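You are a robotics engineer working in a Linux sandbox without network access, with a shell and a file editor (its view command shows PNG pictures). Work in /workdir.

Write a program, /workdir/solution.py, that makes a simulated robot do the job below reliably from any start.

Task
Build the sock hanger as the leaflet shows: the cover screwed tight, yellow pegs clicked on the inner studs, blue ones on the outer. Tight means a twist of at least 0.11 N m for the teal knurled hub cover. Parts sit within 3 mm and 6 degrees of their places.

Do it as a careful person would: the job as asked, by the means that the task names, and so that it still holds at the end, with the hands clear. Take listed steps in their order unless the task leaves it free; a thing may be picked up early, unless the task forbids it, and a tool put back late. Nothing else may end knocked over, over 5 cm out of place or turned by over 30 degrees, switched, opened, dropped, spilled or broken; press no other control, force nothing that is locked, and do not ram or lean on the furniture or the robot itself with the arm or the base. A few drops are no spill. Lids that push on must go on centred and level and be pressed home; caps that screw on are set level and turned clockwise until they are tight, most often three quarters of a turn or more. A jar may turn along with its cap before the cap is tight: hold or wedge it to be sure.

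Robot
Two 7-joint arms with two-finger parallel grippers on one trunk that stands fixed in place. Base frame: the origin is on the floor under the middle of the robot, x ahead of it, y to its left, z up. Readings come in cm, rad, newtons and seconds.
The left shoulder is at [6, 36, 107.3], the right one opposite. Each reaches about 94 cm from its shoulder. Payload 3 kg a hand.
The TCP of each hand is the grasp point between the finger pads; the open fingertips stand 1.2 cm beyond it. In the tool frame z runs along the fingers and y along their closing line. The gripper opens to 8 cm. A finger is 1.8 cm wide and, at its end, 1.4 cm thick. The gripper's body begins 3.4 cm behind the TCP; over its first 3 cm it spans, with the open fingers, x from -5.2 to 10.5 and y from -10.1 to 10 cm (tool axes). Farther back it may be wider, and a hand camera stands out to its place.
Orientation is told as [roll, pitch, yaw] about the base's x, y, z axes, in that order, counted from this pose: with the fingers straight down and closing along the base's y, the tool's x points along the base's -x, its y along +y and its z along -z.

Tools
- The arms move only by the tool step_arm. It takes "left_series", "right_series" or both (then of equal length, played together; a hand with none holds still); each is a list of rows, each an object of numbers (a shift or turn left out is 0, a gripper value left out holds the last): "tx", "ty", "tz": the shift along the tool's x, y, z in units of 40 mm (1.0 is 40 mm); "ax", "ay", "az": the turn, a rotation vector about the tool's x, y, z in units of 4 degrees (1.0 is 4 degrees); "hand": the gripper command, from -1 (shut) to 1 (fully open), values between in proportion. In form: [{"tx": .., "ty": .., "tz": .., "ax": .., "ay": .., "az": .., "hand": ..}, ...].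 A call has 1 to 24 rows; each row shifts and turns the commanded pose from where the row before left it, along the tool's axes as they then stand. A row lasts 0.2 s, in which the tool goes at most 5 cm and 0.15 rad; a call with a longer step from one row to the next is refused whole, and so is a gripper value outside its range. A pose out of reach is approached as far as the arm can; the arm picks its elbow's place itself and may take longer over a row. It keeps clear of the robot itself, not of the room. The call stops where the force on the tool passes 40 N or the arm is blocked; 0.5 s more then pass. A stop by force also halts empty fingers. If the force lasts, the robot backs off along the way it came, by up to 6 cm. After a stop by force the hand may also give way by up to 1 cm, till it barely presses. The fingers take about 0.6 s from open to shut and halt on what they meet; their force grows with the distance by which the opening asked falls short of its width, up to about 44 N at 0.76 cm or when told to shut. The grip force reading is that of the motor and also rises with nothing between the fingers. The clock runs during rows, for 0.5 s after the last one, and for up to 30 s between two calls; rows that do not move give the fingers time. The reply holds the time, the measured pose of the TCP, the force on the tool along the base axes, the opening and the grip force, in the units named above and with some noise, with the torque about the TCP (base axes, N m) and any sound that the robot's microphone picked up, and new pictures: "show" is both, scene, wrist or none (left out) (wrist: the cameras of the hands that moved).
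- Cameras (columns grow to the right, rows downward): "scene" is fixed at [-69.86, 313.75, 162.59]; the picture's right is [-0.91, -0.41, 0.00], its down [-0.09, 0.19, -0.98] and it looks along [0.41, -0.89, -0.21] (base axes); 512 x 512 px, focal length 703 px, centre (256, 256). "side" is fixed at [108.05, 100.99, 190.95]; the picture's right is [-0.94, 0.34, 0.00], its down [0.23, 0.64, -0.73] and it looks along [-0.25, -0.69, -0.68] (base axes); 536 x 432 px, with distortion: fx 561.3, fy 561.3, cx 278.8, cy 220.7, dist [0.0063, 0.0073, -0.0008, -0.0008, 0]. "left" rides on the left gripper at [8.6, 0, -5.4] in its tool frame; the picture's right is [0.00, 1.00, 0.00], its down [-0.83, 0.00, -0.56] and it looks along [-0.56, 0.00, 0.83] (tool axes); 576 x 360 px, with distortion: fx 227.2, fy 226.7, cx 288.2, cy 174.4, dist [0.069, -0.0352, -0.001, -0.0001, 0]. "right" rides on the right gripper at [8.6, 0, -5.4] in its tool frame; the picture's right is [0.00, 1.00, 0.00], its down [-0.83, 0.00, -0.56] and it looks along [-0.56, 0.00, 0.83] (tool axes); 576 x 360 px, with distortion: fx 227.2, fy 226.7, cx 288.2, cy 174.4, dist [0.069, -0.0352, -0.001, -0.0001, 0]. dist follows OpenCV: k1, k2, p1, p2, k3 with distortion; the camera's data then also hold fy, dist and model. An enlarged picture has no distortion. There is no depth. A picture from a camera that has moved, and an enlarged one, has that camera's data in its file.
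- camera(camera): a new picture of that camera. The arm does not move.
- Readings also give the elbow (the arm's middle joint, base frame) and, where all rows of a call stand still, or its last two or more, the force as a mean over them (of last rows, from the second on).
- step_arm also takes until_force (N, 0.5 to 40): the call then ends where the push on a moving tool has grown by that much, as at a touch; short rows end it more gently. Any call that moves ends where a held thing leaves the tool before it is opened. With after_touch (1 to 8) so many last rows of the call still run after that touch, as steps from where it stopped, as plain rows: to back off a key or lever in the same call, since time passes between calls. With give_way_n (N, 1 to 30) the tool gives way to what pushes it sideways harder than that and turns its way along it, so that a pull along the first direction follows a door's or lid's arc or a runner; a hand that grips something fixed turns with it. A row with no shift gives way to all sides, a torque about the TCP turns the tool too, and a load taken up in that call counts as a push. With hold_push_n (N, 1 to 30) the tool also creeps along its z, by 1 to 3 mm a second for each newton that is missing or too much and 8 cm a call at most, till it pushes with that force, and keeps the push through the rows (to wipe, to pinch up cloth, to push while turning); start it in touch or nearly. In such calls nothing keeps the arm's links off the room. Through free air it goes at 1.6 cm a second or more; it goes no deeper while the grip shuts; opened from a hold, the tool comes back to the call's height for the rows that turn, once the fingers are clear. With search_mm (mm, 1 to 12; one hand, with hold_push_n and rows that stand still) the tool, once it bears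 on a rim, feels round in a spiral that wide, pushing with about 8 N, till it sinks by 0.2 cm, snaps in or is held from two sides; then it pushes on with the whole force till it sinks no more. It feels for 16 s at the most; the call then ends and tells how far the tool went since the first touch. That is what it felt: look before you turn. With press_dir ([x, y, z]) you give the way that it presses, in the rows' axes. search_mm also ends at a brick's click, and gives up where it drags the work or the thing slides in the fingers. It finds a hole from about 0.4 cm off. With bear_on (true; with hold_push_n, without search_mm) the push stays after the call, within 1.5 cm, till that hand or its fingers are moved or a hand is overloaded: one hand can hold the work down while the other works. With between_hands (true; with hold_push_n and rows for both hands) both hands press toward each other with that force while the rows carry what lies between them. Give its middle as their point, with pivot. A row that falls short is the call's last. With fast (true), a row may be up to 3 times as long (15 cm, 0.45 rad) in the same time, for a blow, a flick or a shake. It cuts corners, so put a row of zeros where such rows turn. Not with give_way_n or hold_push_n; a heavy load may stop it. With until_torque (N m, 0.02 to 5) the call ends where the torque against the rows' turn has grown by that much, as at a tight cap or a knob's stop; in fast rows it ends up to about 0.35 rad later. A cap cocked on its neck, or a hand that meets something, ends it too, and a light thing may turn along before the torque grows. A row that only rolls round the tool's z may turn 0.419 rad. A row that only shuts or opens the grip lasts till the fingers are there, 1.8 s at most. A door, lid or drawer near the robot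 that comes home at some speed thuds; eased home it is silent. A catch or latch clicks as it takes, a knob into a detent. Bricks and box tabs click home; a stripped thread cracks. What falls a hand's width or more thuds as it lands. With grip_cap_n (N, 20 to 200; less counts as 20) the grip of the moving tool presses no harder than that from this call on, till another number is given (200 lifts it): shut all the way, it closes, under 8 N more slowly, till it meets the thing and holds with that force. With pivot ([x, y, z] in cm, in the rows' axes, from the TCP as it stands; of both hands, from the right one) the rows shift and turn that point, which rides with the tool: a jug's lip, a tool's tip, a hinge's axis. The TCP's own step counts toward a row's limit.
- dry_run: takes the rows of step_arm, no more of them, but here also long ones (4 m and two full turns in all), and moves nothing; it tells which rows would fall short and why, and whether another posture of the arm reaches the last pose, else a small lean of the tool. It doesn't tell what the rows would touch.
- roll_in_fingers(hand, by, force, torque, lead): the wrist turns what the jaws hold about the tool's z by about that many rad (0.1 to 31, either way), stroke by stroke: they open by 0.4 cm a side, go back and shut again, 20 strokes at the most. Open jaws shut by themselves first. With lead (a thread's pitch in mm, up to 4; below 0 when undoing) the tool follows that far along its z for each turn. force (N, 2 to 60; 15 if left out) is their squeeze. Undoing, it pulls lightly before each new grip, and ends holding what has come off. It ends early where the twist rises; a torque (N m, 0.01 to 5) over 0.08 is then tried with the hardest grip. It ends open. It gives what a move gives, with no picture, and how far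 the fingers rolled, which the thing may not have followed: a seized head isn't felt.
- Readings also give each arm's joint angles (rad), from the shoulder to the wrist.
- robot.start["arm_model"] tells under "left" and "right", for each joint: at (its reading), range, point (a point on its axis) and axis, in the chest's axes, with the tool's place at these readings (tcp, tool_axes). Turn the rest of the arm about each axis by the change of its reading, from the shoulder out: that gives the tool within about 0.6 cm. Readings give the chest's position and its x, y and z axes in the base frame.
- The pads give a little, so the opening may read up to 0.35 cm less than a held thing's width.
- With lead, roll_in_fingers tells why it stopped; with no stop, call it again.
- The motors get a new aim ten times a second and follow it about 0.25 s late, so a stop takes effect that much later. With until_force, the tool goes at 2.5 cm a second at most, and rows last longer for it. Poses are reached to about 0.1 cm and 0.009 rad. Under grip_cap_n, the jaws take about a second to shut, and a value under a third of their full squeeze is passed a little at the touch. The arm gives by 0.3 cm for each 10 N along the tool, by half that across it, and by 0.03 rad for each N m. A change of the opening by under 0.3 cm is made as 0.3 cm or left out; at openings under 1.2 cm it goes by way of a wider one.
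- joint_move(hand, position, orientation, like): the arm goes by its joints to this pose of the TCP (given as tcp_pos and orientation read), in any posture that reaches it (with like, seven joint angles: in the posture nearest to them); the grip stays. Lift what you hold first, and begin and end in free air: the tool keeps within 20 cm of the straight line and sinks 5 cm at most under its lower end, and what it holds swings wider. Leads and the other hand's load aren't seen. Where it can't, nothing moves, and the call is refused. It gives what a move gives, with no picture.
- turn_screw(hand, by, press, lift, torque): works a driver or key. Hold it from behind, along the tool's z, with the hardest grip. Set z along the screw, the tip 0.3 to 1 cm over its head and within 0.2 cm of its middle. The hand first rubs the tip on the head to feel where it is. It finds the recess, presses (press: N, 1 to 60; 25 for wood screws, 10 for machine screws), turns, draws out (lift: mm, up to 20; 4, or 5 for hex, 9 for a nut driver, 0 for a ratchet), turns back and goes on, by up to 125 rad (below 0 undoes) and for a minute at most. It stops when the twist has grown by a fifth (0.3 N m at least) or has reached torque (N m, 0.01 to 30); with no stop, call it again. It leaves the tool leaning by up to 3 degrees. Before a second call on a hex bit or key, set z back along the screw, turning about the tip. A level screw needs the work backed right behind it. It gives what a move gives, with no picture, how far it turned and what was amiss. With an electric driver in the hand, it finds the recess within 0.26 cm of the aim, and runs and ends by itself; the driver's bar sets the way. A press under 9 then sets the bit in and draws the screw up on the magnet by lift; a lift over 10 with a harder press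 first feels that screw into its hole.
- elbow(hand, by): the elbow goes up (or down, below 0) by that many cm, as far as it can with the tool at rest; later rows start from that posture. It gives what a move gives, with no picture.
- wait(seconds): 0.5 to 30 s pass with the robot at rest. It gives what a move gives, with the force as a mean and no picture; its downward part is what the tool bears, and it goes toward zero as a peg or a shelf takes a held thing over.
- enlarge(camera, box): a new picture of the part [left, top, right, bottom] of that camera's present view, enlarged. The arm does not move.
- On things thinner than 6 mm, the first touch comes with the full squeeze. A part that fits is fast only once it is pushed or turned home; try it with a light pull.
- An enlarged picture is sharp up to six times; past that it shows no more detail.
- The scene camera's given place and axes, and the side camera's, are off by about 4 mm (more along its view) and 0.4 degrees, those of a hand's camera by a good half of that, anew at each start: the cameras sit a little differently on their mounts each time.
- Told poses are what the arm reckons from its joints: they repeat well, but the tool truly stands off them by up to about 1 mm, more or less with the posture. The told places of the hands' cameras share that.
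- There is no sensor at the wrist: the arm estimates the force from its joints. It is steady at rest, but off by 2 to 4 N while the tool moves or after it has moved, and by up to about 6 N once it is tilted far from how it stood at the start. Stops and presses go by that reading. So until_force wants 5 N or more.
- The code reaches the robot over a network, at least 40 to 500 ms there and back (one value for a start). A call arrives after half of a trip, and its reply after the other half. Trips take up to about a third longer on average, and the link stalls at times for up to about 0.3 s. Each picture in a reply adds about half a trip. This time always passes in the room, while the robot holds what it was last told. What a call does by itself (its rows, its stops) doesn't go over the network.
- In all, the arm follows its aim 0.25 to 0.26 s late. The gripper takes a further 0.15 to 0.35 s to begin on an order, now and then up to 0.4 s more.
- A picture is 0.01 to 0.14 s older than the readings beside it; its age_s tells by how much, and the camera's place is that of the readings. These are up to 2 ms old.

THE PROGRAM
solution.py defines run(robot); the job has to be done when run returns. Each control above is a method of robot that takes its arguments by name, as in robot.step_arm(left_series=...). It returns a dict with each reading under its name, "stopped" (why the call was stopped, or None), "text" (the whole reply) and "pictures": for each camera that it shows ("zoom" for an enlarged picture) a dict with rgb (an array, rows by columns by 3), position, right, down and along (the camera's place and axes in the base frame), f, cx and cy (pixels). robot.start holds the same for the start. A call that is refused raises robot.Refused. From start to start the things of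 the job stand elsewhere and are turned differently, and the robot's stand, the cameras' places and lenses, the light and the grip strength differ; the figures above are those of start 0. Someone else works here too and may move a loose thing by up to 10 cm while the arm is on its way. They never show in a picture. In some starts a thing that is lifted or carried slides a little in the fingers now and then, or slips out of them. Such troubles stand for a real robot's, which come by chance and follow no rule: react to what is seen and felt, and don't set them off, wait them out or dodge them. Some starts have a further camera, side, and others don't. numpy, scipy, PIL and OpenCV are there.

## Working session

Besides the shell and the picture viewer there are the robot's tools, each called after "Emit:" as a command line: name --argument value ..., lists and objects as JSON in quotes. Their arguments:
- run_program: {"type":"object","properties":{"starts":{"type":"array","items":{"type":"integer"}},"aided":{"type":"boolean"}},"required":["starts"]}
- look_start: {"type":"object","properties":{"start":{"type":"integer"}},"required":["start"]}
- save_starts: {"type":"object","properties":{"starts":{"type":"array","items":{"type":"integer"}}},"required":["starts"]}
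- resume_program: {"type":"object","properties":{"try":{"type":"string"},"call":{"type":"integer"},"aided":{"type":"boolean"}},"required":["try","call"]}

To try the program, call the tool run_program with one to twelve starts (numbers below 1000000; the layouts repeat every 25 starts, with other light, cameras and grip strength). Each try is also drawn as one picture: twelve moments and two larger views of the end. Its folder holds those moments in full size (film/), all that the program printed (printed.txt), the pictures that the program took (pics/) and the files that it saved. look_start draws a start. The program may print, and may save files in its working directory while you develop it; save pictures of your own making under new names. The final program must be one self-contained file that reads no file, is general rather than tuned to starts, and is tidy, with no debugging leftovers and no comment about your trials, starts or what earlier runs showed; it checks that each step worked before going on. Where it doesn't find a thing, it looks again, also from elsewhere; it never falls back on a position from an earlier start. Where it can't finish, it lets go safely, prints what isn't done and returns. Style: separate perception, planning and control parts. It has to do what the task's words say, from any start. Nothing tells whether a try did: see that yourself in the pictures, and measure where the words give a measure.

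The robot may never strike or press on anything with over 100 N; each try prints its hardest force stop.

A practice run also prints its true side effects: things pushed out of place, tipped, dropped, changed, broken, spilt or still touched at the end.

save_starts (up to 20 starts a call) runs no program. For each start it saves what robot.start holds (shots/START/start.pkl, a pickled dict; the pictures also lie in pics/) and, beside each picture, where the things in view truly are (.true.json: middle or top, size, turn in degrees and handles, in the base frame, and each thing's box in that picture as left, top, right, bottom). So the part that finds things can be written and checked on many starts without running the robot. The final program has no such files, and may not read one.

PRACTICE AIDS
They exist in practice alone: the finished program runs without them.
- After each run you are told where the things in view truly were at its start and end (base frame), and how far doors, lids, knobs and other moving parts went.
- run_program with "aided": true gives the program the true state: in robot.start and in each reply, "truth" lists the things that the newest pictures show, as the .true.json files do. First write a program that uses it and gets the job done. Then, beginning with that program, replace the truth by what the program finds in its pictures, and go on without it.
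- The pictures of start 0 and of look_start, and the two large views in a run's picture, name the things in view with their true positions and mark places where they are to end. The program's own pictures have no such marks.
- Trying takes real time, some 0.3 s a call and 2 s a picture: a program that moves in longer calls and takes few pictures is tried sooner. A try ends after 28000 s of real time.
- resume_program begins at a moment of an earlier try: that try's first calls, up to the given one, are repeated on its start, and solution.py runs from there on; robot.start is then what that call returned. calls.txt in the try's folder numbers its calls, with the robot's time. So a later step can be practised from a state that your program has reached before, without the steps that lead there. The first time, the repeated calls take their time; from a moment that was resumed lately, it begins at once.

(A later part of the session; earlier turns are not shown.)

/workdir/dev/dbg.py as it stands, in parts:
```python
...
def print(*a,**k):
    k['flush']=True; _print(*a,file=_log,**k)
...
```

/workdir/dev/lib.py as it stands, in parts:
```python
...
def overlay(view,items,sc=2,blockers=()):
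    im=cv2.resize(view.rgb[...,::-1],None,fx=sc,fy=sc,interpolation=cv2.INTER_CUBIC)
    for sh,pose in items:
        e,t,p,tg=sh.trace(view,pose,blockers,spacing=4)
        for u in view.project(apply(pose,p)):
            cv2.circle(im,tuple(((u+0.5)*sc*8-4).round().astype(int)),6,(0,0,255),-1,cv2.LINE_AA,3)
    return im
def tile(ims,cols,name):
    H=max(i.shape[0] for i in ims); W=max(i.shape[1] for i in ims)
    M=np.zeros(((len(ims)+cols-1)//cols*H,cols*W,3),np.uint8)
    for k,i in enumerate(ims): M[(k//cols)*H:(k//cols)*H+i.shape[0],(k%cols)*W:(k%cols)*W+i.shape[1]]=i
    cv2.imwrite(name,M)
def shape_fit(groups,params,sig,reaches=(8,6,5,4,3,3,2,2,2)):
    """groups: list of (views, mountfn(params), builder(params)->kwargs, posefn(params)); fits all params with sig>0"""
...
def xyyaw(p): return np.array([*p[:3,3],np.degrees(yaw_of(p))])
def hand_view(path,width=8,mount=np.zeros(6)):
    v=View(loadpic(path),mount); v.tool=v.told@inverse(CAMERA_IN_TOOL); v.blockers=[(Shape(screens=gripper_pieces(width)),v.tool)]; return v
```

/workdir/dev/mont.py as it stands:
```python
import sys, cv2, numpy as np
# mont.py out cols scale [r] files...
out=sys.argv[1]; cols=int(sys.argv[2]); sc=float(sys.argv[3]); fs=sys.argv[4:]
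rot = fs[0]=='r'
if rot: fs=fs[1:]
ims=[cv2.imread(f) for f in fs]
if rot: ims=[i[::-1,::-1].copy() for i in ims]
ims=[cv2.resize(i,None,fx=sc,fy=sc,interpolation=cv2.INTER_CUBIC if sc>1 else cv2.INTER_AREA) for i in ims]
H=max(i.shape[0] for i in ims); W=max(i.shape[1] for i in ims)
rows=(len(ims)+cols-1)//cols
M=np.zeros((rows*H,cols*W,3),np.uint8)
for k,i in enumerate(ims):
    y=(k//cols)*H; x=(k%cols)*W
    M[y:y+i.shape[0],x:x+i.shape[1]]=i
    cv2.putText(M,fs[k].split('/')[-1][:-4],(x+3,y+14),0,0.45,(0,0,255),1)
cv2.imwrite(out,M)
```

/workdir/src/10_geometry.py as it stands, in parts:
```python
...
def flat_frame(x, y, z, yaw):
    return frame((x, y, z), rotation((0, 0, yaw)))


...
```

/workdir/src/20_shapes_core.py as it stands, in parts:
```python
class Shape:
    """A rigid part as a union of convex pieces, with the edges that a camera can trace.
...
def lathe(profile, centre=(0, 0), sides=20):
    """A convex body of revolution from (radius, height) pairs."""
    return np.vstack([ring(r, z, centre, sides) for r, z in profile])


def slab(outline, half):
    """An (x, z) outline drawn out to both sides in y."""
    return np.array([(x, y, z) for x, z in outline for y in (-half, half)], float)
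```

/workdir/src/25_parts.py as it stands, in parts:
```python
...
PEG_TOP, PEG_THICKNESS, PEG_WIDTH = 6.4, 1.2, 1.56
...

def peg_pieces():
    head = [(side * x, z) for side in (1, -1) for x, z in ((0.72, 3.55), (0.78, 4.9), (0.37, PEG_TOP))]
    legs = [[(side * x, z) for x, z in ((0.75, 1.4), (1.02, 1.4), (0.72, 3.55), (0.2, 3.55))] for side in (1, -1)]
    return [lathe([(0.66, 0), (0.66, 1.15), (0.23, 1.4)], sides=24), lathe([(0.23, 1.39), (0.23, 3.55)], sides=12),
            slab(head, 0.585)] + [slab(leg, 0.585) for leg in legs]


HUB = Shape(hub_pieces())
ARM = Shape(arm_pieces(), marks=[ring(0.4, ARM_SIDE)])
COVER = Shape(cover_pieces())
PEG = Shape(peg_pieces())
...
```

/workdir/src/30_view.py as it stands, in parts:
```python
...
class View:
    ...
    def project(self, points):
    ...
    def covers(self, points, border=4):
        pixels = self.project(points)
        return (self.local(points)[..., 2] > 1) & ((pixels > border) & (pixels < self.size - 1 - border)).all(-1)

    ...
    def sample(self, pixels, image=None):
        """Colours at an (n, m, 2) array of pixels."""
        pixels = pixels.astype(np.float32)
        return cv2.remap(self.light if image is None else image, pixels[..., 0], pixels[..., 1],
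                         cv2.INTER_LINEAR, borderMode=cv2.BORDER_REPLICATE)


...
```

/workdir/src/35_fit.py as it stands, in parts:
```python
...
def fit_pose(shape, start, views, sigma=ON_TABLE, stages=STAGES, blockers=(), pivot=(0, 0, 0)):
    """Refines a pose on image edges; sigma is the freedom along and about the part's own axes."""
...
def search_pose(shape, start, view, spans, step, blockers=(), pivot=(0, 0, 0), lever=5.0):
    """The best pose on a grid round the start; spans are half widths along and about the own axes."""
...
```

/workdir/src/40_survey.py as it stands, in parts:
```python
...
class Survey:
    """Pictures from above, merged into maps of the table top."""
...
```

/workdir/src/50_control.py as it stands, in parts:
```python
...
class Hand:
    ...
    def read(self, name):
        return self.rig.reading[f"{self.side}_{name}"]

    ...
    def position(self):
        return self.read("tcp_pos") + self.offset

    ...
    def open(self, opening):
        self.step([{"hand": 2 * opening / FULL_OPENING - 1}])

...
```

Emit:
resume_program --try "006_start0" --call 37

```text
start 0: the program ran to its end; ended at 166 s after 93 calls; force stops 0; side effects: none; picture: runs/017_start0/film.png
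truly, at the start (base frame, cm): teal hanger hub middle [77.4, 3.6, 75.3], turned -72.0 degrees; white hanger arm middle [62.2, 22.3, 75.1], turned -91.0 degrees; white hanger arm middle [66.2, 24.1, 75.1], turned -82.0 degrees; white hanger arm middle [71.2, 25.5, 75.1], turned -82.0 degrees; white hanger arm middle [75.8, 24.6, 75.1], turned -97.0 degrees; white hanger arm middle [91.2, 29.2, 75.1], turned -103.0 degrees; white hanger arm middle [84.0, 30.8, 75.1], turned -79.0 degrees; teal knurled hub cover middle [59.2, -28.6, 75.0], turned -84.0 degrees; yellow hanger peg middle [70.8, -27.6, 78.0], turned -62.0 degrees; yellow hanger peg middle [82.7, -38.3, 78.0], turned -62.0 degrees; yellow hanger peg middle [75.5, -36.4, 78.0], turned -62.0 degrees; yellow hanger peg middle [78.0, -29.5, 78.0], turned -62.0 degrees; yellow hanger peg middle [82.8, -26.9, 78.0], turned -62.0 degrees; yellow hanger peg middle [85.2, -31.3, 78.0], turned -62.0 degrees; blue hanger peg middle [73.1, -32.0, 78.0], turned -62.0 degrees; blue hanger peg middle [77.8, -40.9, 78.0], turned -62.0 degrees
truly, at the end (base frame, cm): teal hanger hub middle [70.0, 0.7, 75.3], turned -104.0 degrees; white hanger arm middle [72.0, -4.4, 75.1], turned -43.0 degrees; white hanger arm middle [66.2, 24.1, 75.1], turned -82.0 degrees; white hanger arm middle [71.2, 25.5, 75.1], turned -82.0 degrees; white hanger arm middle [75.8, 24.6, 75.1], turned -97.0 degrees; white hanger arm middle [91.2, 29.2, 75.1], turned -103.0 degrees; white hanger arm middle [84.0, 30.8, 75.1], turned -79.0 degrees; teal knurled hub cover middle [59.2, -28.6, 75.0], turned -84.0 degrees; yellow hanger peg middle [71.9, -4.3, 78.6], turned -44.0 degrees; yellow hanger peg middle [82.7, -38.3, 78.0], turned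 -62.0 degrees; yellow hanger peg middle [75.4, -36.4, 78.0], turned -62.0 degrees; yellow hanger peg middle [78.0, -29.5, 78.0], turned -62.0 degrees; yellow hanger peg middle [82.8, -26.9, 78.0], turned -62.0 degrees; yellow hanger peg middle [85.2, -31.3, 78.0], turned -62.0 degrees; blue hanger peg middle [76.1, -8.3, 78.6], turned 136.0 degrees; blue hanger peg middle [77.8, -40.9, 78.0], turned -62.0 degrees
```

```bash
cd /workdir; cut -c1-200 runs/017_start0/log.txt; python3 dev/mont.py m0.png 4 0.55 runs/017_start0/ov*.jpg
```

```text
  fit None [ 62.26   28.191  73.839 -91.136] 0.93 286
at         t=65.4 p=[62.215 25.199 75.351] o=[0.002, -0.005, -1.593] F=[-1.2  1.2  0.6] M=[-0.25, 0.0, 0.08] w=2.25 gf=0.1 err=[-0.092  0.014  0.038 -0.291 -0.321  0.106]  
shut       t=66.9 p=[62.215 25.239 75.321] o=[0.002, -0.005, -1.592] F=[-1.3  1.2  0.7] M=[-0.25, -0.05, 0.08] w=1.33 gf=44.1 err=[-0.052  0.013  0.068 -0.291 -0.321  0.049]  
held change [-0.03   0.047 -0.015 -0.    -0.035 -0.094] 1.0 hub [ 65.529   1.94   73.844 -44.227] 0.89
    after  [-0.009  0.034  0.584 -0.05  -0.245  0.013] [-1.9 -1.  -0.6]
slack 14.911085840962585 -0.4252382580861047
  fit peg [ 70.712 -27.598  74.8   -63.063] 0.85 425
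shut       t=86.5 p=[ 70.731 -27.643  79.218] o=[-0.002, 0.0, 0.471] F=[0.  0.1 0.6] M=[-0.15, -0.08, 0.07] w=1.68 gf=43.3 err=[ 0.003 -0.048  0.182  0.197  0.003  0.09 ]  
lift       t=87.4 p=[ 70.721 -27.653  79.708] o=[0.009, 0.0, 0.471] F=[-0.2  0.1 -1.2] M=[-0.12, -0.05, 0.09] w=1.68 gf=44.0   
lift       t=88.3 p=[ 70.701 -27.633  80.188] o=[0.0, 0.002, 0.473] F=[-0.2 -0.3  0. ] M=[0.02, -0.11, 0.04] w=1.68 gf=43.8   
lift       t=89.2 p=[ 70.701 -27.573  80.938] o=[0.0, 0.0, 0.471] F=[-0.2  1.3  0. ] M=[-0.17, -0.01, 0.08] w=1.68 gf=43.8   
lift       t=90.2 p=[ 70.691 -27.613  83.348] o=[0.0, 0.002, 0.471] F=[ 0.8  0.8 -0.6] M=[-0.07, 0.19, -0.04] w=1.68 gf=43.7   
in hand [ 0.035 -0.094 -0.068 -0.4   -0.07  -0.324] 0.7111085057258606
lift       t=91.7 p=[ 70.719 -27.596  87.444] o=[0.0, 0.002, 0.471] F=[ 0.7  0.6 -0.8] M=[-0.04, 0.04, 0.09] w=1.68 gf=44.2   
over       t=93.9 p=[71.899 -4.056 82.074] o=[-0.004, -0.002, 0.803] F=[-1.2  1.2  1.9] M=[-0.13, -0.06, 0.11] w=1.68 gf=44.3   
in hand [ 0.047 -0.102 -0.052 -0.585 -0.171 -0.374] 0.7808396816253662
arm [-0.005 -0.033 -0.003  0.     0.    -0.673] 0.8362683057785034
in hand [ 0.001 -0.007 -0.009 -0.021  0.005 -0.312] 0.7432287931442261
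arm [ 0.013  0.028 -0.004  0.     0.    -0.029] 0.8750379085540771
[[0.04, 0.02, 0.03]]
   [ 0.001  0.029  1.084 -0.071 -0.393  0.099] [0.3 0.7 2.4] 1.68 
   [ 0.015  0.029  0.984 -0.071 -0.393  0.099] [0.5 0.3 3.7] 1.68 
   [ 0.022  0.036  0.884 -0.071 -0.393  0.099] [0.5 0.2 5. ] 1.68 
   [ 0.022  0.05   0.844 -0.071 -0.393  0.099] [ 0.  -0.2  6.9] 1.68 
   [ 0.029  0.072  0.804 -0.071 -0.393  0.099] [-0.6 -0.7  8.8] 1.68 
   [ 0.041  0.088  0.764 -0.127 -0.451  0.099] [-0.8 -0.9 10.2] 1.68 
   [ 0.034  0.076  0.664 -0.013 -0.449  0.098] [-0.4 -0.1 11.2] 1.68 
   [ 0.006  0.124  0.604 -0.127 -0.451  0.099] [-2.9 -0.6 13.3] 1.68 
   [-0.001  0.126  0.564 -0.013 -0.449  0.098] [-2.   0.2 15.1] 1.68 
   [ 0.02   0.113  0.154  0.102 -0.448  0.098] [ 0.3  2.2 10.2] 1.68 heard: snap
   [ 0.022  0.121  0.144  0.103 -0.563  0.097] [-1.6  2.  13.1] 1.68 
   [ 0.013  0.135  0.144  0.102 -0.448  0.098] [-2.   1.2 14.7] 1.68 
   [ 0.02   0.147  0.134 -0.013 -0.449  0.098] [-3.4  0.6 18.5] 1.68 
   [ 0.02   0.175  0.134 -0.013 -0.449  0.098] [-4.1  0.3 20.2] 1.68 
   [ 0.034  0.241  0.144  0.102 -0.448  0.098] [-4.4  0.3 21.6] 1.68 
   [ 0.05   0.271  0.144  0.218 -0.561  0.096] [-3.8  0.4 24.8] 1.68 
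relax [ 0.043  0.259  0.153  0.332 -0.56   0.096] [ 0.7  2.5 12.3]
  pull [ 0.036  0.256  0.153  0.39  -0.559  0.096] [ 1.4  3.  10.7] 1.68 
  pull [ 0.013  0.205  0.154  0.102 -0.448  0.098] [0.8 2.5 7.2] 1.68 
placed [ 0.009 -0.03   0.16   0.21  -0.157  0.164] 0.7943685054779053
slack 13.048769865757727 -1.9266550449772515
  fit peg [ 73.05  -31.951  74.801 -62.218] 0.96 241
shut       t=127.7 p=[ 73.018 -31.898  79.358] o=[-0.002, 0.0, -1.084] F=[0.9 0.2 3.8] M=[0.03, 0.02, 0.2] w=1.14 gf=43.8 err=[ 0.062 -0.004  0.043  0.071  0.13   0.071]  
lift       t=128.5 p=[ 73.068 -31.968  79.638] o=[-0.002, 0.0, -1.084] F=[1.2 1.1 1.3] M=[-0.16, 0.17, 0.07] w=1.14 gf=44.2   
lift       t=129.4 p=[ 73.058 -31.988  80.178] o=[0.007, -0.002, -1.084] F=[ 1.1  1.2 -0.3] M=[-0.18, 0.15, 0.09] w=1.14 gf=43.5   
lift       t=130.3 p=[ 73.078 -31.898  80.958] o=[-0.002, 0.0, -1.084] F=[ 0.7 -0.4  1.5] M=[0.01, 0.03, 0.2] w=1.14 gf=44.2   
lift       t=131.4 p=[ 73.028 -32.008  83.378] o=[-0.003, -0.009, -1.075] F=[ 1.1  1.6 -0.8] M=[-0.21, 0.11, -0.03] w=1.14 gf=43.9   
in hand [ 0.06  -0.007 -0.003 -0.071 -0.709 -0.064] 0.9520053863525391
lift       t=133.0 p=[ 73.034 -31.898  87.393] o=[0.0, -0.002, -1.091] F=[1.9 1.6 0.7] M=[-0.21, 0.16, 0.17] w=1.14 gf=43.7   
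over       t=139.9 p=[75.974 -8.218 82.263] o=[0.0, 0.004, 2.363] F=[0.2 1.  0.2] M=[-0.19, 0.02, 0.2] w=1.14 gf=44.4   
in hand [ 0.042  0.011 -0.003  0.08  -0.482  0.02 ] 0.9713842868804932
arm [-0.012  0.037  0.     0.     0.     0.686] 0.8195649981498718
in hand [ 0.022  0.002 -0.    -0.003 -0.326  0.037] 0.9731689691543579
arm [ 0.003 -0.001  0.     0.     0.     0.118] 0.8647870421409607
[[0.02, -0.01, -0.02]]
   [-0.056  0.011  1.059 -0.103  0.112 -0.127] [0.7 2.  2.1] 1.14 
   [-0.049  0.018  0.929 -0.103  0.112 -0.127] [1.  2.4 2.1] 1.14 
   [ 0.007 -0.012  0.779 -0.103  0.112 -0.127] [1.  2.4 2.1] 1.14 
   [-0.035 -0.025  0.659 -0.103  0.112 -0.127] [0.6 2.5 3.7] 1.14 
   [-0.035 -0.011  0.619 -0.103  0.112 -0.127] [0.5 2.3 4.9] 1.14 
   [-0.043 -0.046  0.569 -0.103  0.112 -0.127] [0.  2.1 6.8] 1.14 
   [-0.037 -0.096  0.519 -0.103  0.112 -0.127] [-0.4  2.   8. ] 1.14 
   [-0.039 -0.093  0.489 -0.16   0.226 -0.241] [0.4 2.5 9.8] 1.14 
   [-0.032 -0.124  0.399 -0.274  0.227 -0.239] [ 0.1  3.  10.8] 1.14 
   [-0.06  -0.123  0.329 -0.274  0.227 -0.239] [-0.4  2.8 13. ] 1.14 
   [-0.061 -0.152  0.279 -0.274  0.227 -0.239] [-0.8  2.5 14.9] 1.14 
   [-0.08  -0.184 -0.111 -0.332  0.112 -0.123] [-0.6  2.9 10.9] 1.14 heard: snap
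   [-0.081 -0.198 -0.111 -0.332  0.112 -0.123] [-1.   3.  12.7] 1.14 
   [-0.081 -0.226 -0.121 -0.332  0.112 -0.123] [-1.8  2.6 16.2] 1.14 
   [-0.083 -0.238 -0.121 -0.389  0.227 -0.122] [-0.6  3.3 17.5] 1.14 
   [-0.087 -0.259 -0.161 -0.39  -0.002 -0.122] [-1.1  2.9 21.2] 1.14 
relax [-0.079 -0.238 -0.141 -0.39  -0.002 -0.122] [ 1.4  4.2 10.8]
  pull [-0.048 -0.218 -0.121 -0.218  0.055 -0.125] [0.5 3.6 7.9] 1.14 
  pull [-0.017 -0.183 -0.121 -0.218 -0.06  -0.125] [0.4 3.8 6. ] 1.14 
placed [-0.085  0.113 -0.005  0.087  0.309 -0.468] 0.972061038017273
```

View /workdir/m0.png

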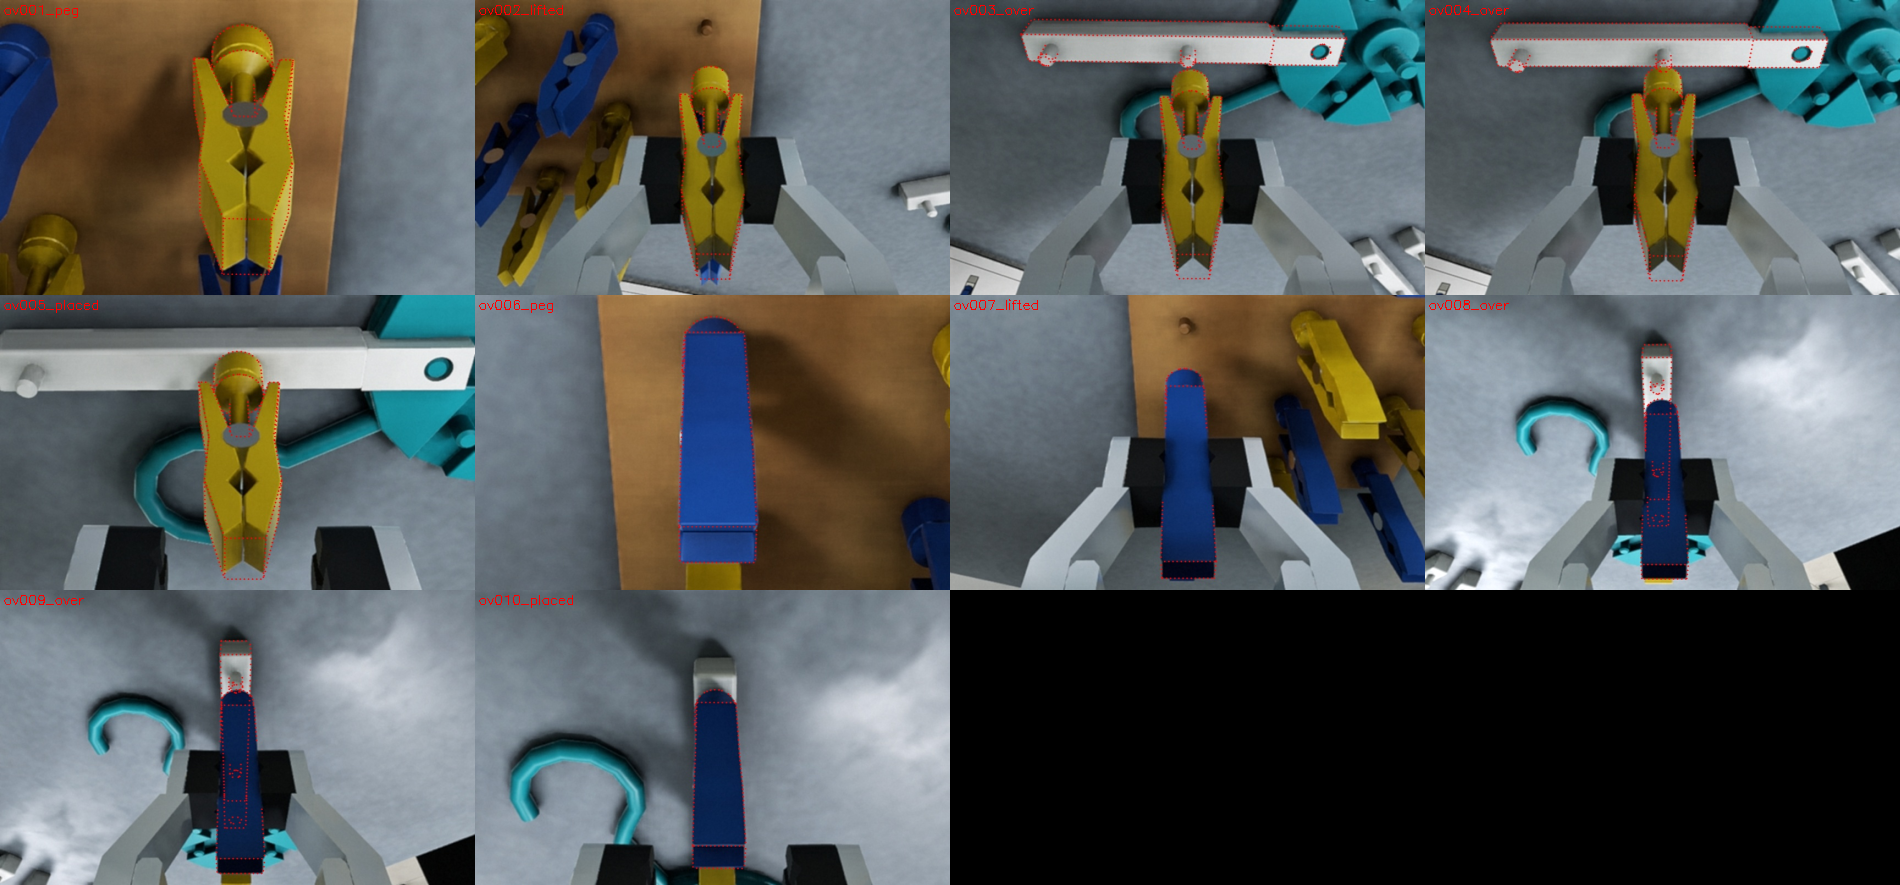

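```bash
cd /workdir
ls runs/017_start0/pics; cd runs/017_start0/pics; python3 ../../../dev/mont.py /workdir/m0.png 2 1.6 $(ls *zoom.png | sed -n '3p;7p')
```

```text
049_left.json
049_left.png
050_right.json
050_right.png
052_zoom.json
052_zoom.png
059_zoom.json
059_zoom.png
070_zoom.json
070_zoom.png
078_zoom.json
078_zoom.png
081_zoom.json
081_zoom.png
084_zoom.json
084_zoom.png
112_zoom.json
112_zoom.png
114_zoom.json
114_zoom.png
122_zoom.json
122_zoom.png
127_zoom.json
127_zoom.png
129_zoom.json
129_zoom.png
156_zoom.json
156_zoom.png
```

View /workdir/m0.png

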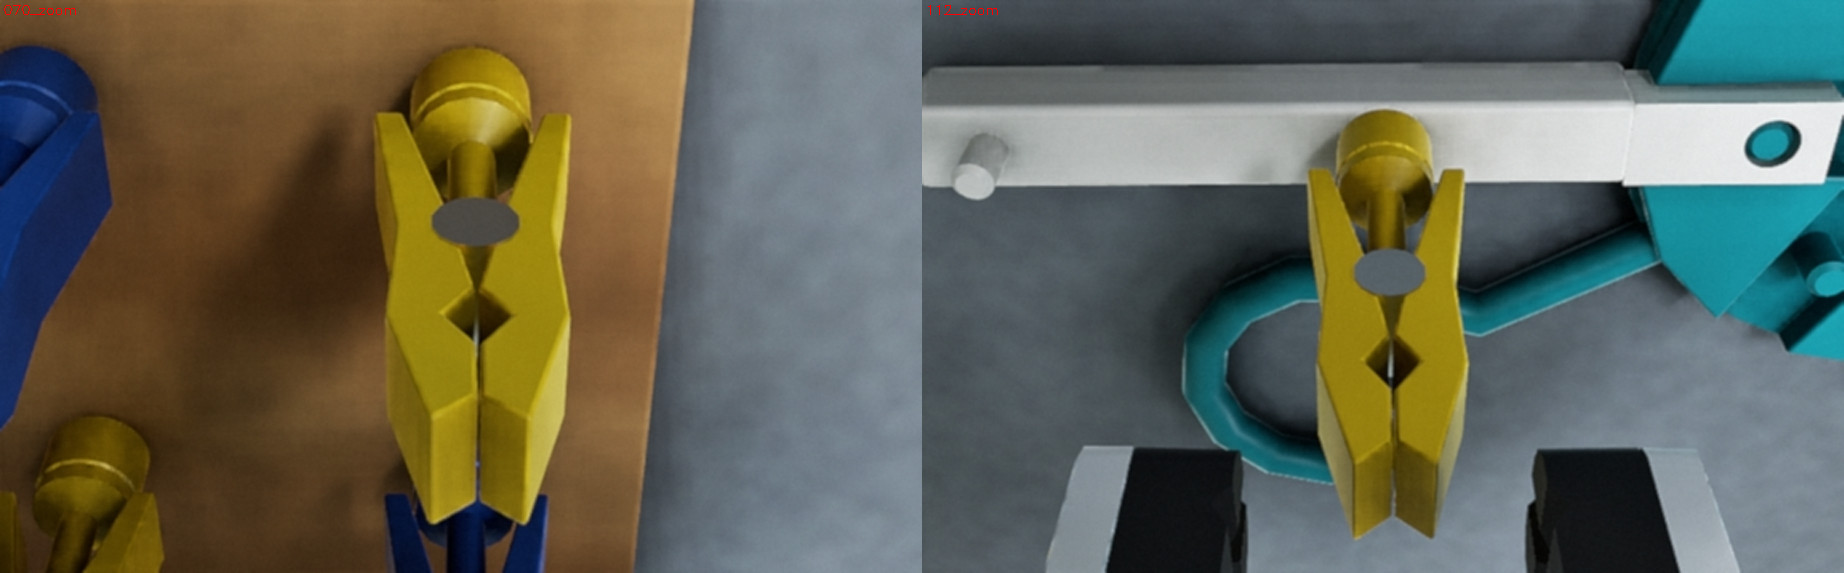

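```bash
cd /workdir; cat > dev/fitpeg.py <<'E'
exec(open('/workdir/dev/lib.py').read())
mR=np.array([-0.205,0.238,-0.193,-0.001,-0.0003,0.0002])
def build(p):
    def lerp(z,a,b): return a[0]+(z-a[1])/(b[1]-a[1])*(b[0]-a[0])
    waist=(p['wx'],p['wz']); bulge=(p['bx'],p['bz']); tip_in=(p['ix'],p['lz']); meet=(0.02,p['mz'])
    inner=(lerp(p['wz'],tip_in,meet),p['wz']); outer=(lerp(p['dz'],waist,bulge),p['dz'])
    leg=[tip_in,(p['ox'],p['lz']),waist,inner]
    mid=[inner,waist,outer,(p['dx'],p['dz']),meet]
    head=[(p['dx'],p['dz']),outer,bulge,(p['tx'],p['tz']),(0.02,p['nz']),(0.02,p['uz'])]
    S=[slab([(s*x,z) for x,z in o],p['h']) for s in (1,-1) for o in (leg,mid,head)]
    S+=[lathe([(p['sr'],0),(p['sr'],p['sh']),(p['st'],p['sc'])],sides=24),lathe([(p['st'],p['sc']-0.01),(p['st'],3.3)],sides=12)]
    S+=[(lathe([(p['pr'],-p['ph']),(p['pr'],p['ph'])],sides=20)[:,[0,2,1]]+(0,0,p['pz']))]
    return dict(solids=S)
P=dict(wx=.72,wz=3.55,bx=.78,bz=4.9,ix=.78,ox=1.02,lz=1.4,mz=4.35,dz=4.75,dx=.3,tx=.37,tz=6.4,nz=6.15,uz=5.2,h=.585,sr=.66,sh=1.15,st=.23,sc=1.4,pr=.41,ph=.63,pz=3.3)
sig={k:0.15 for k in P}; sig['tz']=0.02
D='/workdir/runs/017_start0/pics/'
items=[('070',(70.712,-27.598,74.8,-63.06),2.8),('112',(71.93,-4.16,75.42,-44.6),2.8),('114',(73.05,-31.95,74.8,-62.2),2.8),('156',(76.08,-8.22,75.42,-44.5),2.8),('122',(78.0,-29.5,74.8,-62),1.14),('078',(73.05,-31.95,74.8,-62.2),1.68)]
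groups=[]
for n,(x,y,z,a),w in items:
    v=hand_view(D+n+'_zoom.png',w,mR); p=flat_frame(x,y,z,math.radians(a))
    if n=='078': p=flat_frame(75.6,-25.0,74.8,math.radians(-62))
    p=search_pose(PEG,p,v,(0.4,0.4,0,0,0,0.05),0.06); f=fit_pose(PEG,p,[v],(1,1,0,0,0,0.1)); print(n,xyyaw(f.pose),f.support)
    for k,val in zip('xyza',xyyaw(f.pose)): P[n+k]=val if k!='a' else math.radians(val); sig[n+k]=dict(x=.3,y=.3,z=.04,a=.05)[k]
    groups.append(([v],lambda q:mR,build,(lambda n:lambda q:flat_frame(q[n+'x'],q[n+'y'],q[n+'z'],q[n+'a']))(n)))
P=shape_fit(groups,P,sig,(8,6,5,4,3,3,2,2,2))
print({k:round(float(v),3) for k,v in P.items()})
tile([overlay(g[0][0],[(Shape(**build(P)),g[3](P))],1.1) for g in groups],3,'/workdir/m0.png')
E
python3 dev/fitpeg.py
```

```text
070 [ 70.712 -27.599  74.8   -63.094] 0.8484017848968506
112 [ 71.935  -4.134  75.42  -45.791] 0.7165938019752502
114 [ 73.05  -31.951  74.8   -62.23 ] 0.9583333134651184
156 [ 76.109  -8.251  75.42  -44.986] 0.9684702157974243
122 [ 77.946 -29.405  74.8   -62.61 ] 0.8802071213722229
078 [ 75.85  -25.265  74.8   -59.488] 0.2447555512189865
med abs 0.4904126077890396 2648
{'wx': 0.722, 'wz': 3.528, 'bx': 0.789, 'bz': 4.9, 'ix': 0.739, 'ox': 1.044, 'lz': 1.433, 'mz': 4.527, 'dz': 4.974, 'dx': 0.317, 'tx': 0.388, 'tz': 6.382, 'nz': 6.086, 'uz': 5.406, 'h': 0.591, 'sr': 0.653, 'sh': 1.196, 'st': 0.243, 'sc': 1.4, 'pr': 0.419, 'ph': 0.523, 'pz': 3.402, '070x': 70.692, '070y': -27.593, '070z': 74.793, '070a': -1.092, '112x': 71.902, '112y': -4.146, '112z': 75.431, '112a': -0.78, '114x': 73.056, '114y': -31.954, '114z': 74.796, '114a': -1.08, '156x': 76.109, '156y': -8.255, '156z': 75.415, '156a': -0.778, '122x': 77.954, '122y': -29.412, '122z': 74.789, '122a': -1.082, '078x': 75.777, '078y': -25.209, '078z': 74.798,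 '078a': -1.044}
```

View /workdir/m0.png

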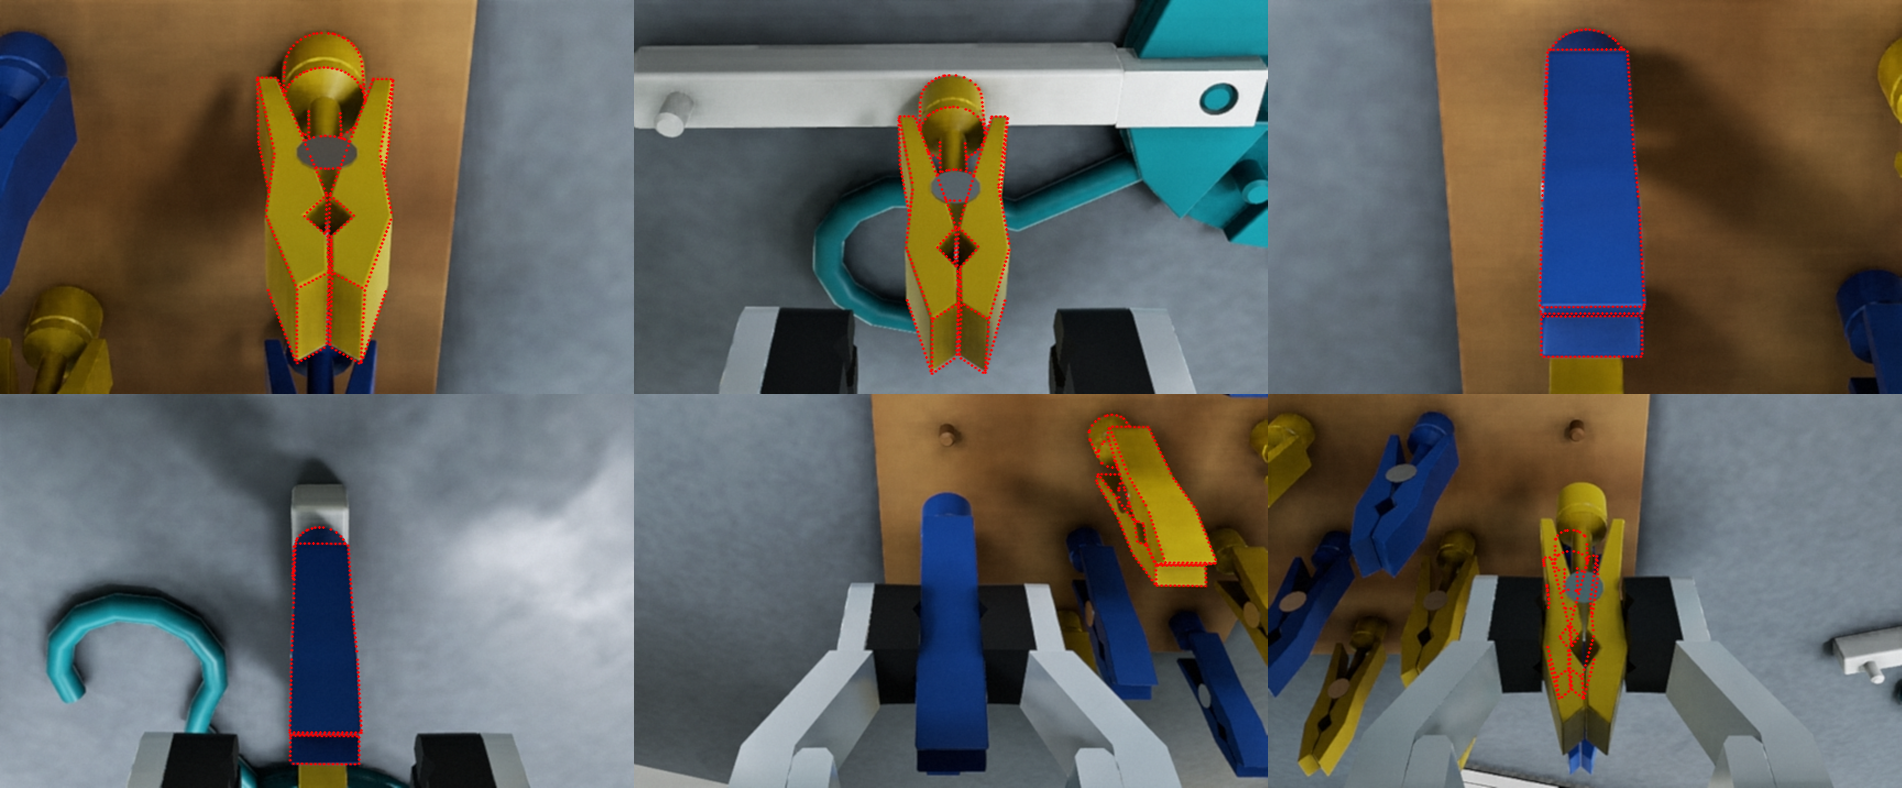

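```bash
cd /workdir; sed -i "s/,('078',(73.05,-31.95,74.8,-62.2),1.68)//; s/sig\['tz'\]=0.02/sig['tz']=0.02; sig['ph']=0; P['ph']=0.645; P['pz']=3.35; P['dz']=4.97; P['mz']=4.52; P['uz']=5.4/" dev/fitpeg.py; python3 dev/fitpeg.py | tail -2; cat runs/017_start0/calls.txt | head -5; for s in 0 1 2 3 4 5 6 7 8 9 10 11 12 13 14 15 16 17 18 19 20 21 22 23 24; do python3 - $s <<'E'
import json,glob,sys,math
s=sys.argv[1]; T={}
for f in glob.glob(f'/workdir/shots/{s}/pics/*.true.json'):
    for t in json.load(open(f))['things']: T[(t['name'],tuple(t['centre']))]=t
T=list(T.values())
h=[t for t in T if t['name']=='teal hanger hub']; c=[t for t in T if 'cover' in t['name']]; a=sorted([t for t in T if 'arm' in t['name']],key=lambda t:t['centre'][0]); p=[t for t in T if 'peg' in t['name']]
o=set(t['name'] for t in T)-{'teal hanger hub','teal knurled hub cover','white hanger arm','yellow hanger peg','blue hanger peg'}
print(s,'hub',[(t['centre'][:2],t['yaw']) for t in h],'cov',[t['centre'][:2] for t in c],'arms',' '.join('%.0f,%.0f,%.0f'%(*t['centre'][:2],t['yaw']) for t in a),'pegs',len(p),p[0]['yaw'] if p else '',o or '')
E
done
```

```text
med abs 0.4028856158256531 2428
{'wx': 0.721, 'wz': 3.533, 'bx': 0.786, 'bz': 4.9, 'ix': 0.738, 'ox': 1.045, 'lz': 1.444, 'mz': 4.551, 'dz': 5.008, 'dx': 0.306, 'tx': 0.389, 'tz': 6.381, 'nz': 6.083, 'uz': 5.435, 'h': 0.59, 'sr': 0.652, 'sh': 1.216, 'st': 0.242, 'sc': 1.4, 'pr': 0.412, 'ph': 0.645, 'pz': 3.613, '070x': 70.686, '070y': -27.597, '070z': 74.78, '070a': -1.091, '112x': 71.896, '112y': -4.151, '112z': 75.421, '112a': -0.78, '114x': 73.053, '114y': -31.952, '114z': 74.801, '114a': -1.081, '156x': 76.11, '156y': -8.255, '156z': 75.417, '156a': -0.778, '122x': 77.947, '122y': -29.407, '122z': 74.79, '122a': -1.082}
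1 2.2 s step_arm
2 3.1 s step_arm
3 4.0 s step_arm
4 5.0 s step_arm
5 5.9 s step_arm
0 hub [([77.4, 3.6], -72.0)] cov [[59.2, -28.6]] arms 62,22,-91 66,24,-82 71,26,-82 76,25,-97 84,31,-79 91,29,-103 pegs 8 -62.0 
1 hub [([73.0, 1.2], -71.0)] cov [[60.8, -23.4]] arms 58,32,-90 67,31,-86 71,32,-89 75,27,-92 80,32,-97 88,17,-76 pegs 8 -90.0 
2 hub [([70.1, -2.1], -113.0)] cov [[61.8, -22.5]] arms 60,16,-86 62,31,-90 72,24,-87 76,28,-84 81,22,-86 91,22,-75 pegs 8 -90.0 
3 hub [([68.4, -0.1], -88.0)] cov [[59.8, -22.3]] arms 59,23,-68 67,26,-95 72,29,-93 75,31,-90 86,27,-75 93,25,-68 pegs 8 -110.0 
4 hub [([75.3, -6.0], -80.0)] cov [[63.2, -20.9]] arms 55,26,-84 65,30,-94 71,22,-88 76,26,-95 81,32,-87 87,21,-98 pegs 8 -99.0 
5 hub [([79.1, -0.5], -82.0)] cov [[60.5, -30.1]] arms 58,33,-86 64,24,-83 72,23,-94 76,30,-93 83,30,-89 90,24,-92 pegs 8 -51.0 
6 hub [([76.1, -2.8], -120.0)] cov [[59.8, -23.1]] arms 57,22,-83 64,29,-106 70,30,-84 76,28,-78 81,30,-92 86,30,-90 pegs 8 -82.0 
7 hub [([77.6, 4.7], -82.0)] cov [[59.9, -22.2]] arms 59,26,-87 66,20,-107 71,33,-91 74,33,-89 80,24,-74 91,28,-83 pegs 8 -88.0 
8 hub [([72.7, 5.6], -113.0)] cov [[65.0, -15.0]] arms 57,23,-104 63,30,-81 70,26,-90 74,24,-87 80,33,-91 85,32,-110 pegs 8 -90.0 
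9 hub [([80.7, 5.1], -111.0)] cov [[60.2, -24.3]] arms 59,17,-72 62,32,-81 70,31,-98 76,28,-87 84,29,-87 91,27,-77 pegs 8 -76.0 
10 hub [([77.0, 2.8], -69.0)] cov [[68.1, -15.3]] arms 59,32,-123 66,28,-83 72,24,-95 76,30,-92 82,31,-92 90,20,-88 pegs 8 -97.0 
11 hub [([76.7, 3.3], -98.0)] cov [[62.1, -30.6]] arms 58,27,-83 62,20,-92 69,23,-116 75,29,-85 82,26,-71 90,30,-98 pegs 8 -59.0 
12 hub [([73.0, 4.2], -79.0)] cov [[62.5, -22.7]] arms 57,31,-83 64,22,-104 71,30,-86 77,30,-86 81,22,-87 88,32,-68 pegs 8 -86.0 
13 hub [([76.0, -3.2], -119.0)] cov [[58.1, -19.2]] arms 59,25,-111 65,15,-84 71,28,-89 77,16,-88 84,30,-120 92,30,-101 pegs 8 -96.0 
14 hub [([69.7, 1.4], -81.0)] cov [[61.1, -27.1]] arms 61,23,-105 66,20,-92 71,32,-95 75,22,-98 80,20,-90 85,21,-73 pegs 8 -71.0 
15 hub [([77.3, 4.7], -125.0)] cov [[65.5, -13.9]] arms 56,26,-79 64,23,-92 71,32,-99 77,31,-87 84,28,-115 91,20,-89 pegs 8 -102.0 
16 hub [([75.5, -3.4], -101.0)] cov [[60.3, -20.3]] arms 59,17,-61 65,34,-75 70,31,-89 75,33,-76 82,22,-98 90,22,-78 pegs 8 -103.0 
17 hub [([75.6, -1.5], -79.0)] cov [[57.7, -24.4]] arms 58,31,-88 64,29,-79 70,27,-77 77,30,-95 82,27,-92 89,25,-85 pegs 8 -100.0 
18 hub [([81.4, -0.3], -89.0)] cov [[60.9, -16.6]] arms 55,22,-87 61,29,-95 72,18,-94 73,34,-86 80,27,-96 87,34,-74 pegs 8 -104.0 
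19 hub [([77.4, -6.5], -67.0)] cov [[64.5, -33.2]] arms 59,18,-71 65,27,-85 70,22,-91 76,25,-78 81,29,-86 86,27,-91 pegs 8 -90.0 
20 hub [([74.2, 6.5], -94.0)] cov [[59.6, -28.3]] arms 60,16,-84 63,33,-92 69,26,-113 77,23,-93 82,29,-90 91,27,-64 pegs 8 -99.0 
21 hub [([69.7, 5.2], -71.0)] cov [[63.3, -19.6]] arms 61,24,-99 66,26,-89 69,30,-91 75,23,-100 82,26,-89 87,31,-102 pegs 8 -89.0 
22 hub [([75.9, 6.5], -79.0)] cov [[60.1, -22.9]] arms 58,30,-98 66,32,-93 71,28,-89 77,24,-91 82,32,-97 87,30,-96 pegs 8 -89.0 
23 hub [([82.8, 0.5], -87.0)] cov [[62.7, -24.3]] arms 57,27,-84 63,25,-80 69,24,-104 76,31,-101 83,25,-96 89,22,-95 pegs 8 -84.0 
24 hub [([76.2, 5.3], -120.0)] cov [[63.5, -15.1]] arms 57,22,-95 64,30,-87 70,25,-103 75,30,-88 82,35,-92 89,31,-95 pegs 8 -69.0 
```

```bash
cd /workdir; python3 - <<'E'
s=open('src/25_parts.py').read()
i=s.index('def peg_pieces'); j=s.index('HUB = Shape')
s=s[:i]+'''def peg_pieces():
    jaw = [[(0.74, 1.44), (1.045, 1.44), (0.72, 3.53), (0.257, 3.53)],
           [(0.257, 3.53), (0.72, 3.53), (0.785, 4.9), (0.76, 5.0), (0.305, 5.0), (0.02, 4.55)],
           [(0.305, 5.0), (0.76, 5.0), (0.39, PEG_TOP - 0.02), (0.02, 6.08), (0.02, 5.43)]]
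    spring = lathe([(0.41, -0.645), (0.41, 0.645)])[:, [0, 2, 1]] + (0, 0, 3.61)
    pieces = [lathe([(0.65, 0), (0.65, 1.21), (0.24, 1.4)], sides=24), lathe([(0.24, 1.39), (0.24, 3.3)], sides=12), spring]
    return pieces + [slab(outline, 0.59) * (side, 1, 1) for outline in jaw for side in (1, -1)]


'''+s[j:]
open('src/25_parts.py','w').write(s)
E
ls runs/012_start101/pics; cat > dev/t1.py <<'E'
exec(open('/workdir/dev/lib.py').read())
ims=[]
for s in (101,103,104,105,108,111,115,121):
    fs=sorted(glob.glob(f'/workdir/runs/012_start{s}/pics/*.png')); fs=[f for f in fs if '/000_' not in f and 'zoom' not in f]
    S=Survey([hand_view(f) for f in fs],74.0)
    pts=np.dstack([S.grid,np.full(S.grid.shape[:2],74.0)])
    acc=0;W=0
    for v,l in zip(S.views,S.layers):
        px=v.project(pts); w=v.sample(px,l['open'])*v.covers(pts)/(1+((S.grid-v.position[:2])**2).sum(2)/34**2)**4
        acc=acc+v.sample(px,v.rgb.astype(np.float32))*w[...,None]; W=W+w
    im=(acc/(W[...,None]+1e-6)).astype(np.uint8)[::-1,::-1,::-1].copy()
    for x in (50,60,70,80,90,100): cv2.line(im,(0,int((106-x)*5)),(15,int((106-x)*5)),(0,0,255)); cv2.putText(im,str(x),(18,int((106-x)*5)+4),0,0.4,(0,0,255))
    for y in (-40,-20,0,20,40): cv2.putText(im,str(y),(int((62-y)*5)-5,315),0,0.4,(0,0,255))
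    ims.append(im)
tile(ims,3,'/workdir/m0.png')
E
python3 dev/t1.py
```

```text
000_left.json
000_left.png
000_right.json
000_right.png
000_scene.json
000_scene.png
000_side.json
000_side.png
005_left.json
005_left.png
006_zoom.json
006_zoom.png
007_right.json
007_right.png
008_zoom.json
008_zoom.png
```

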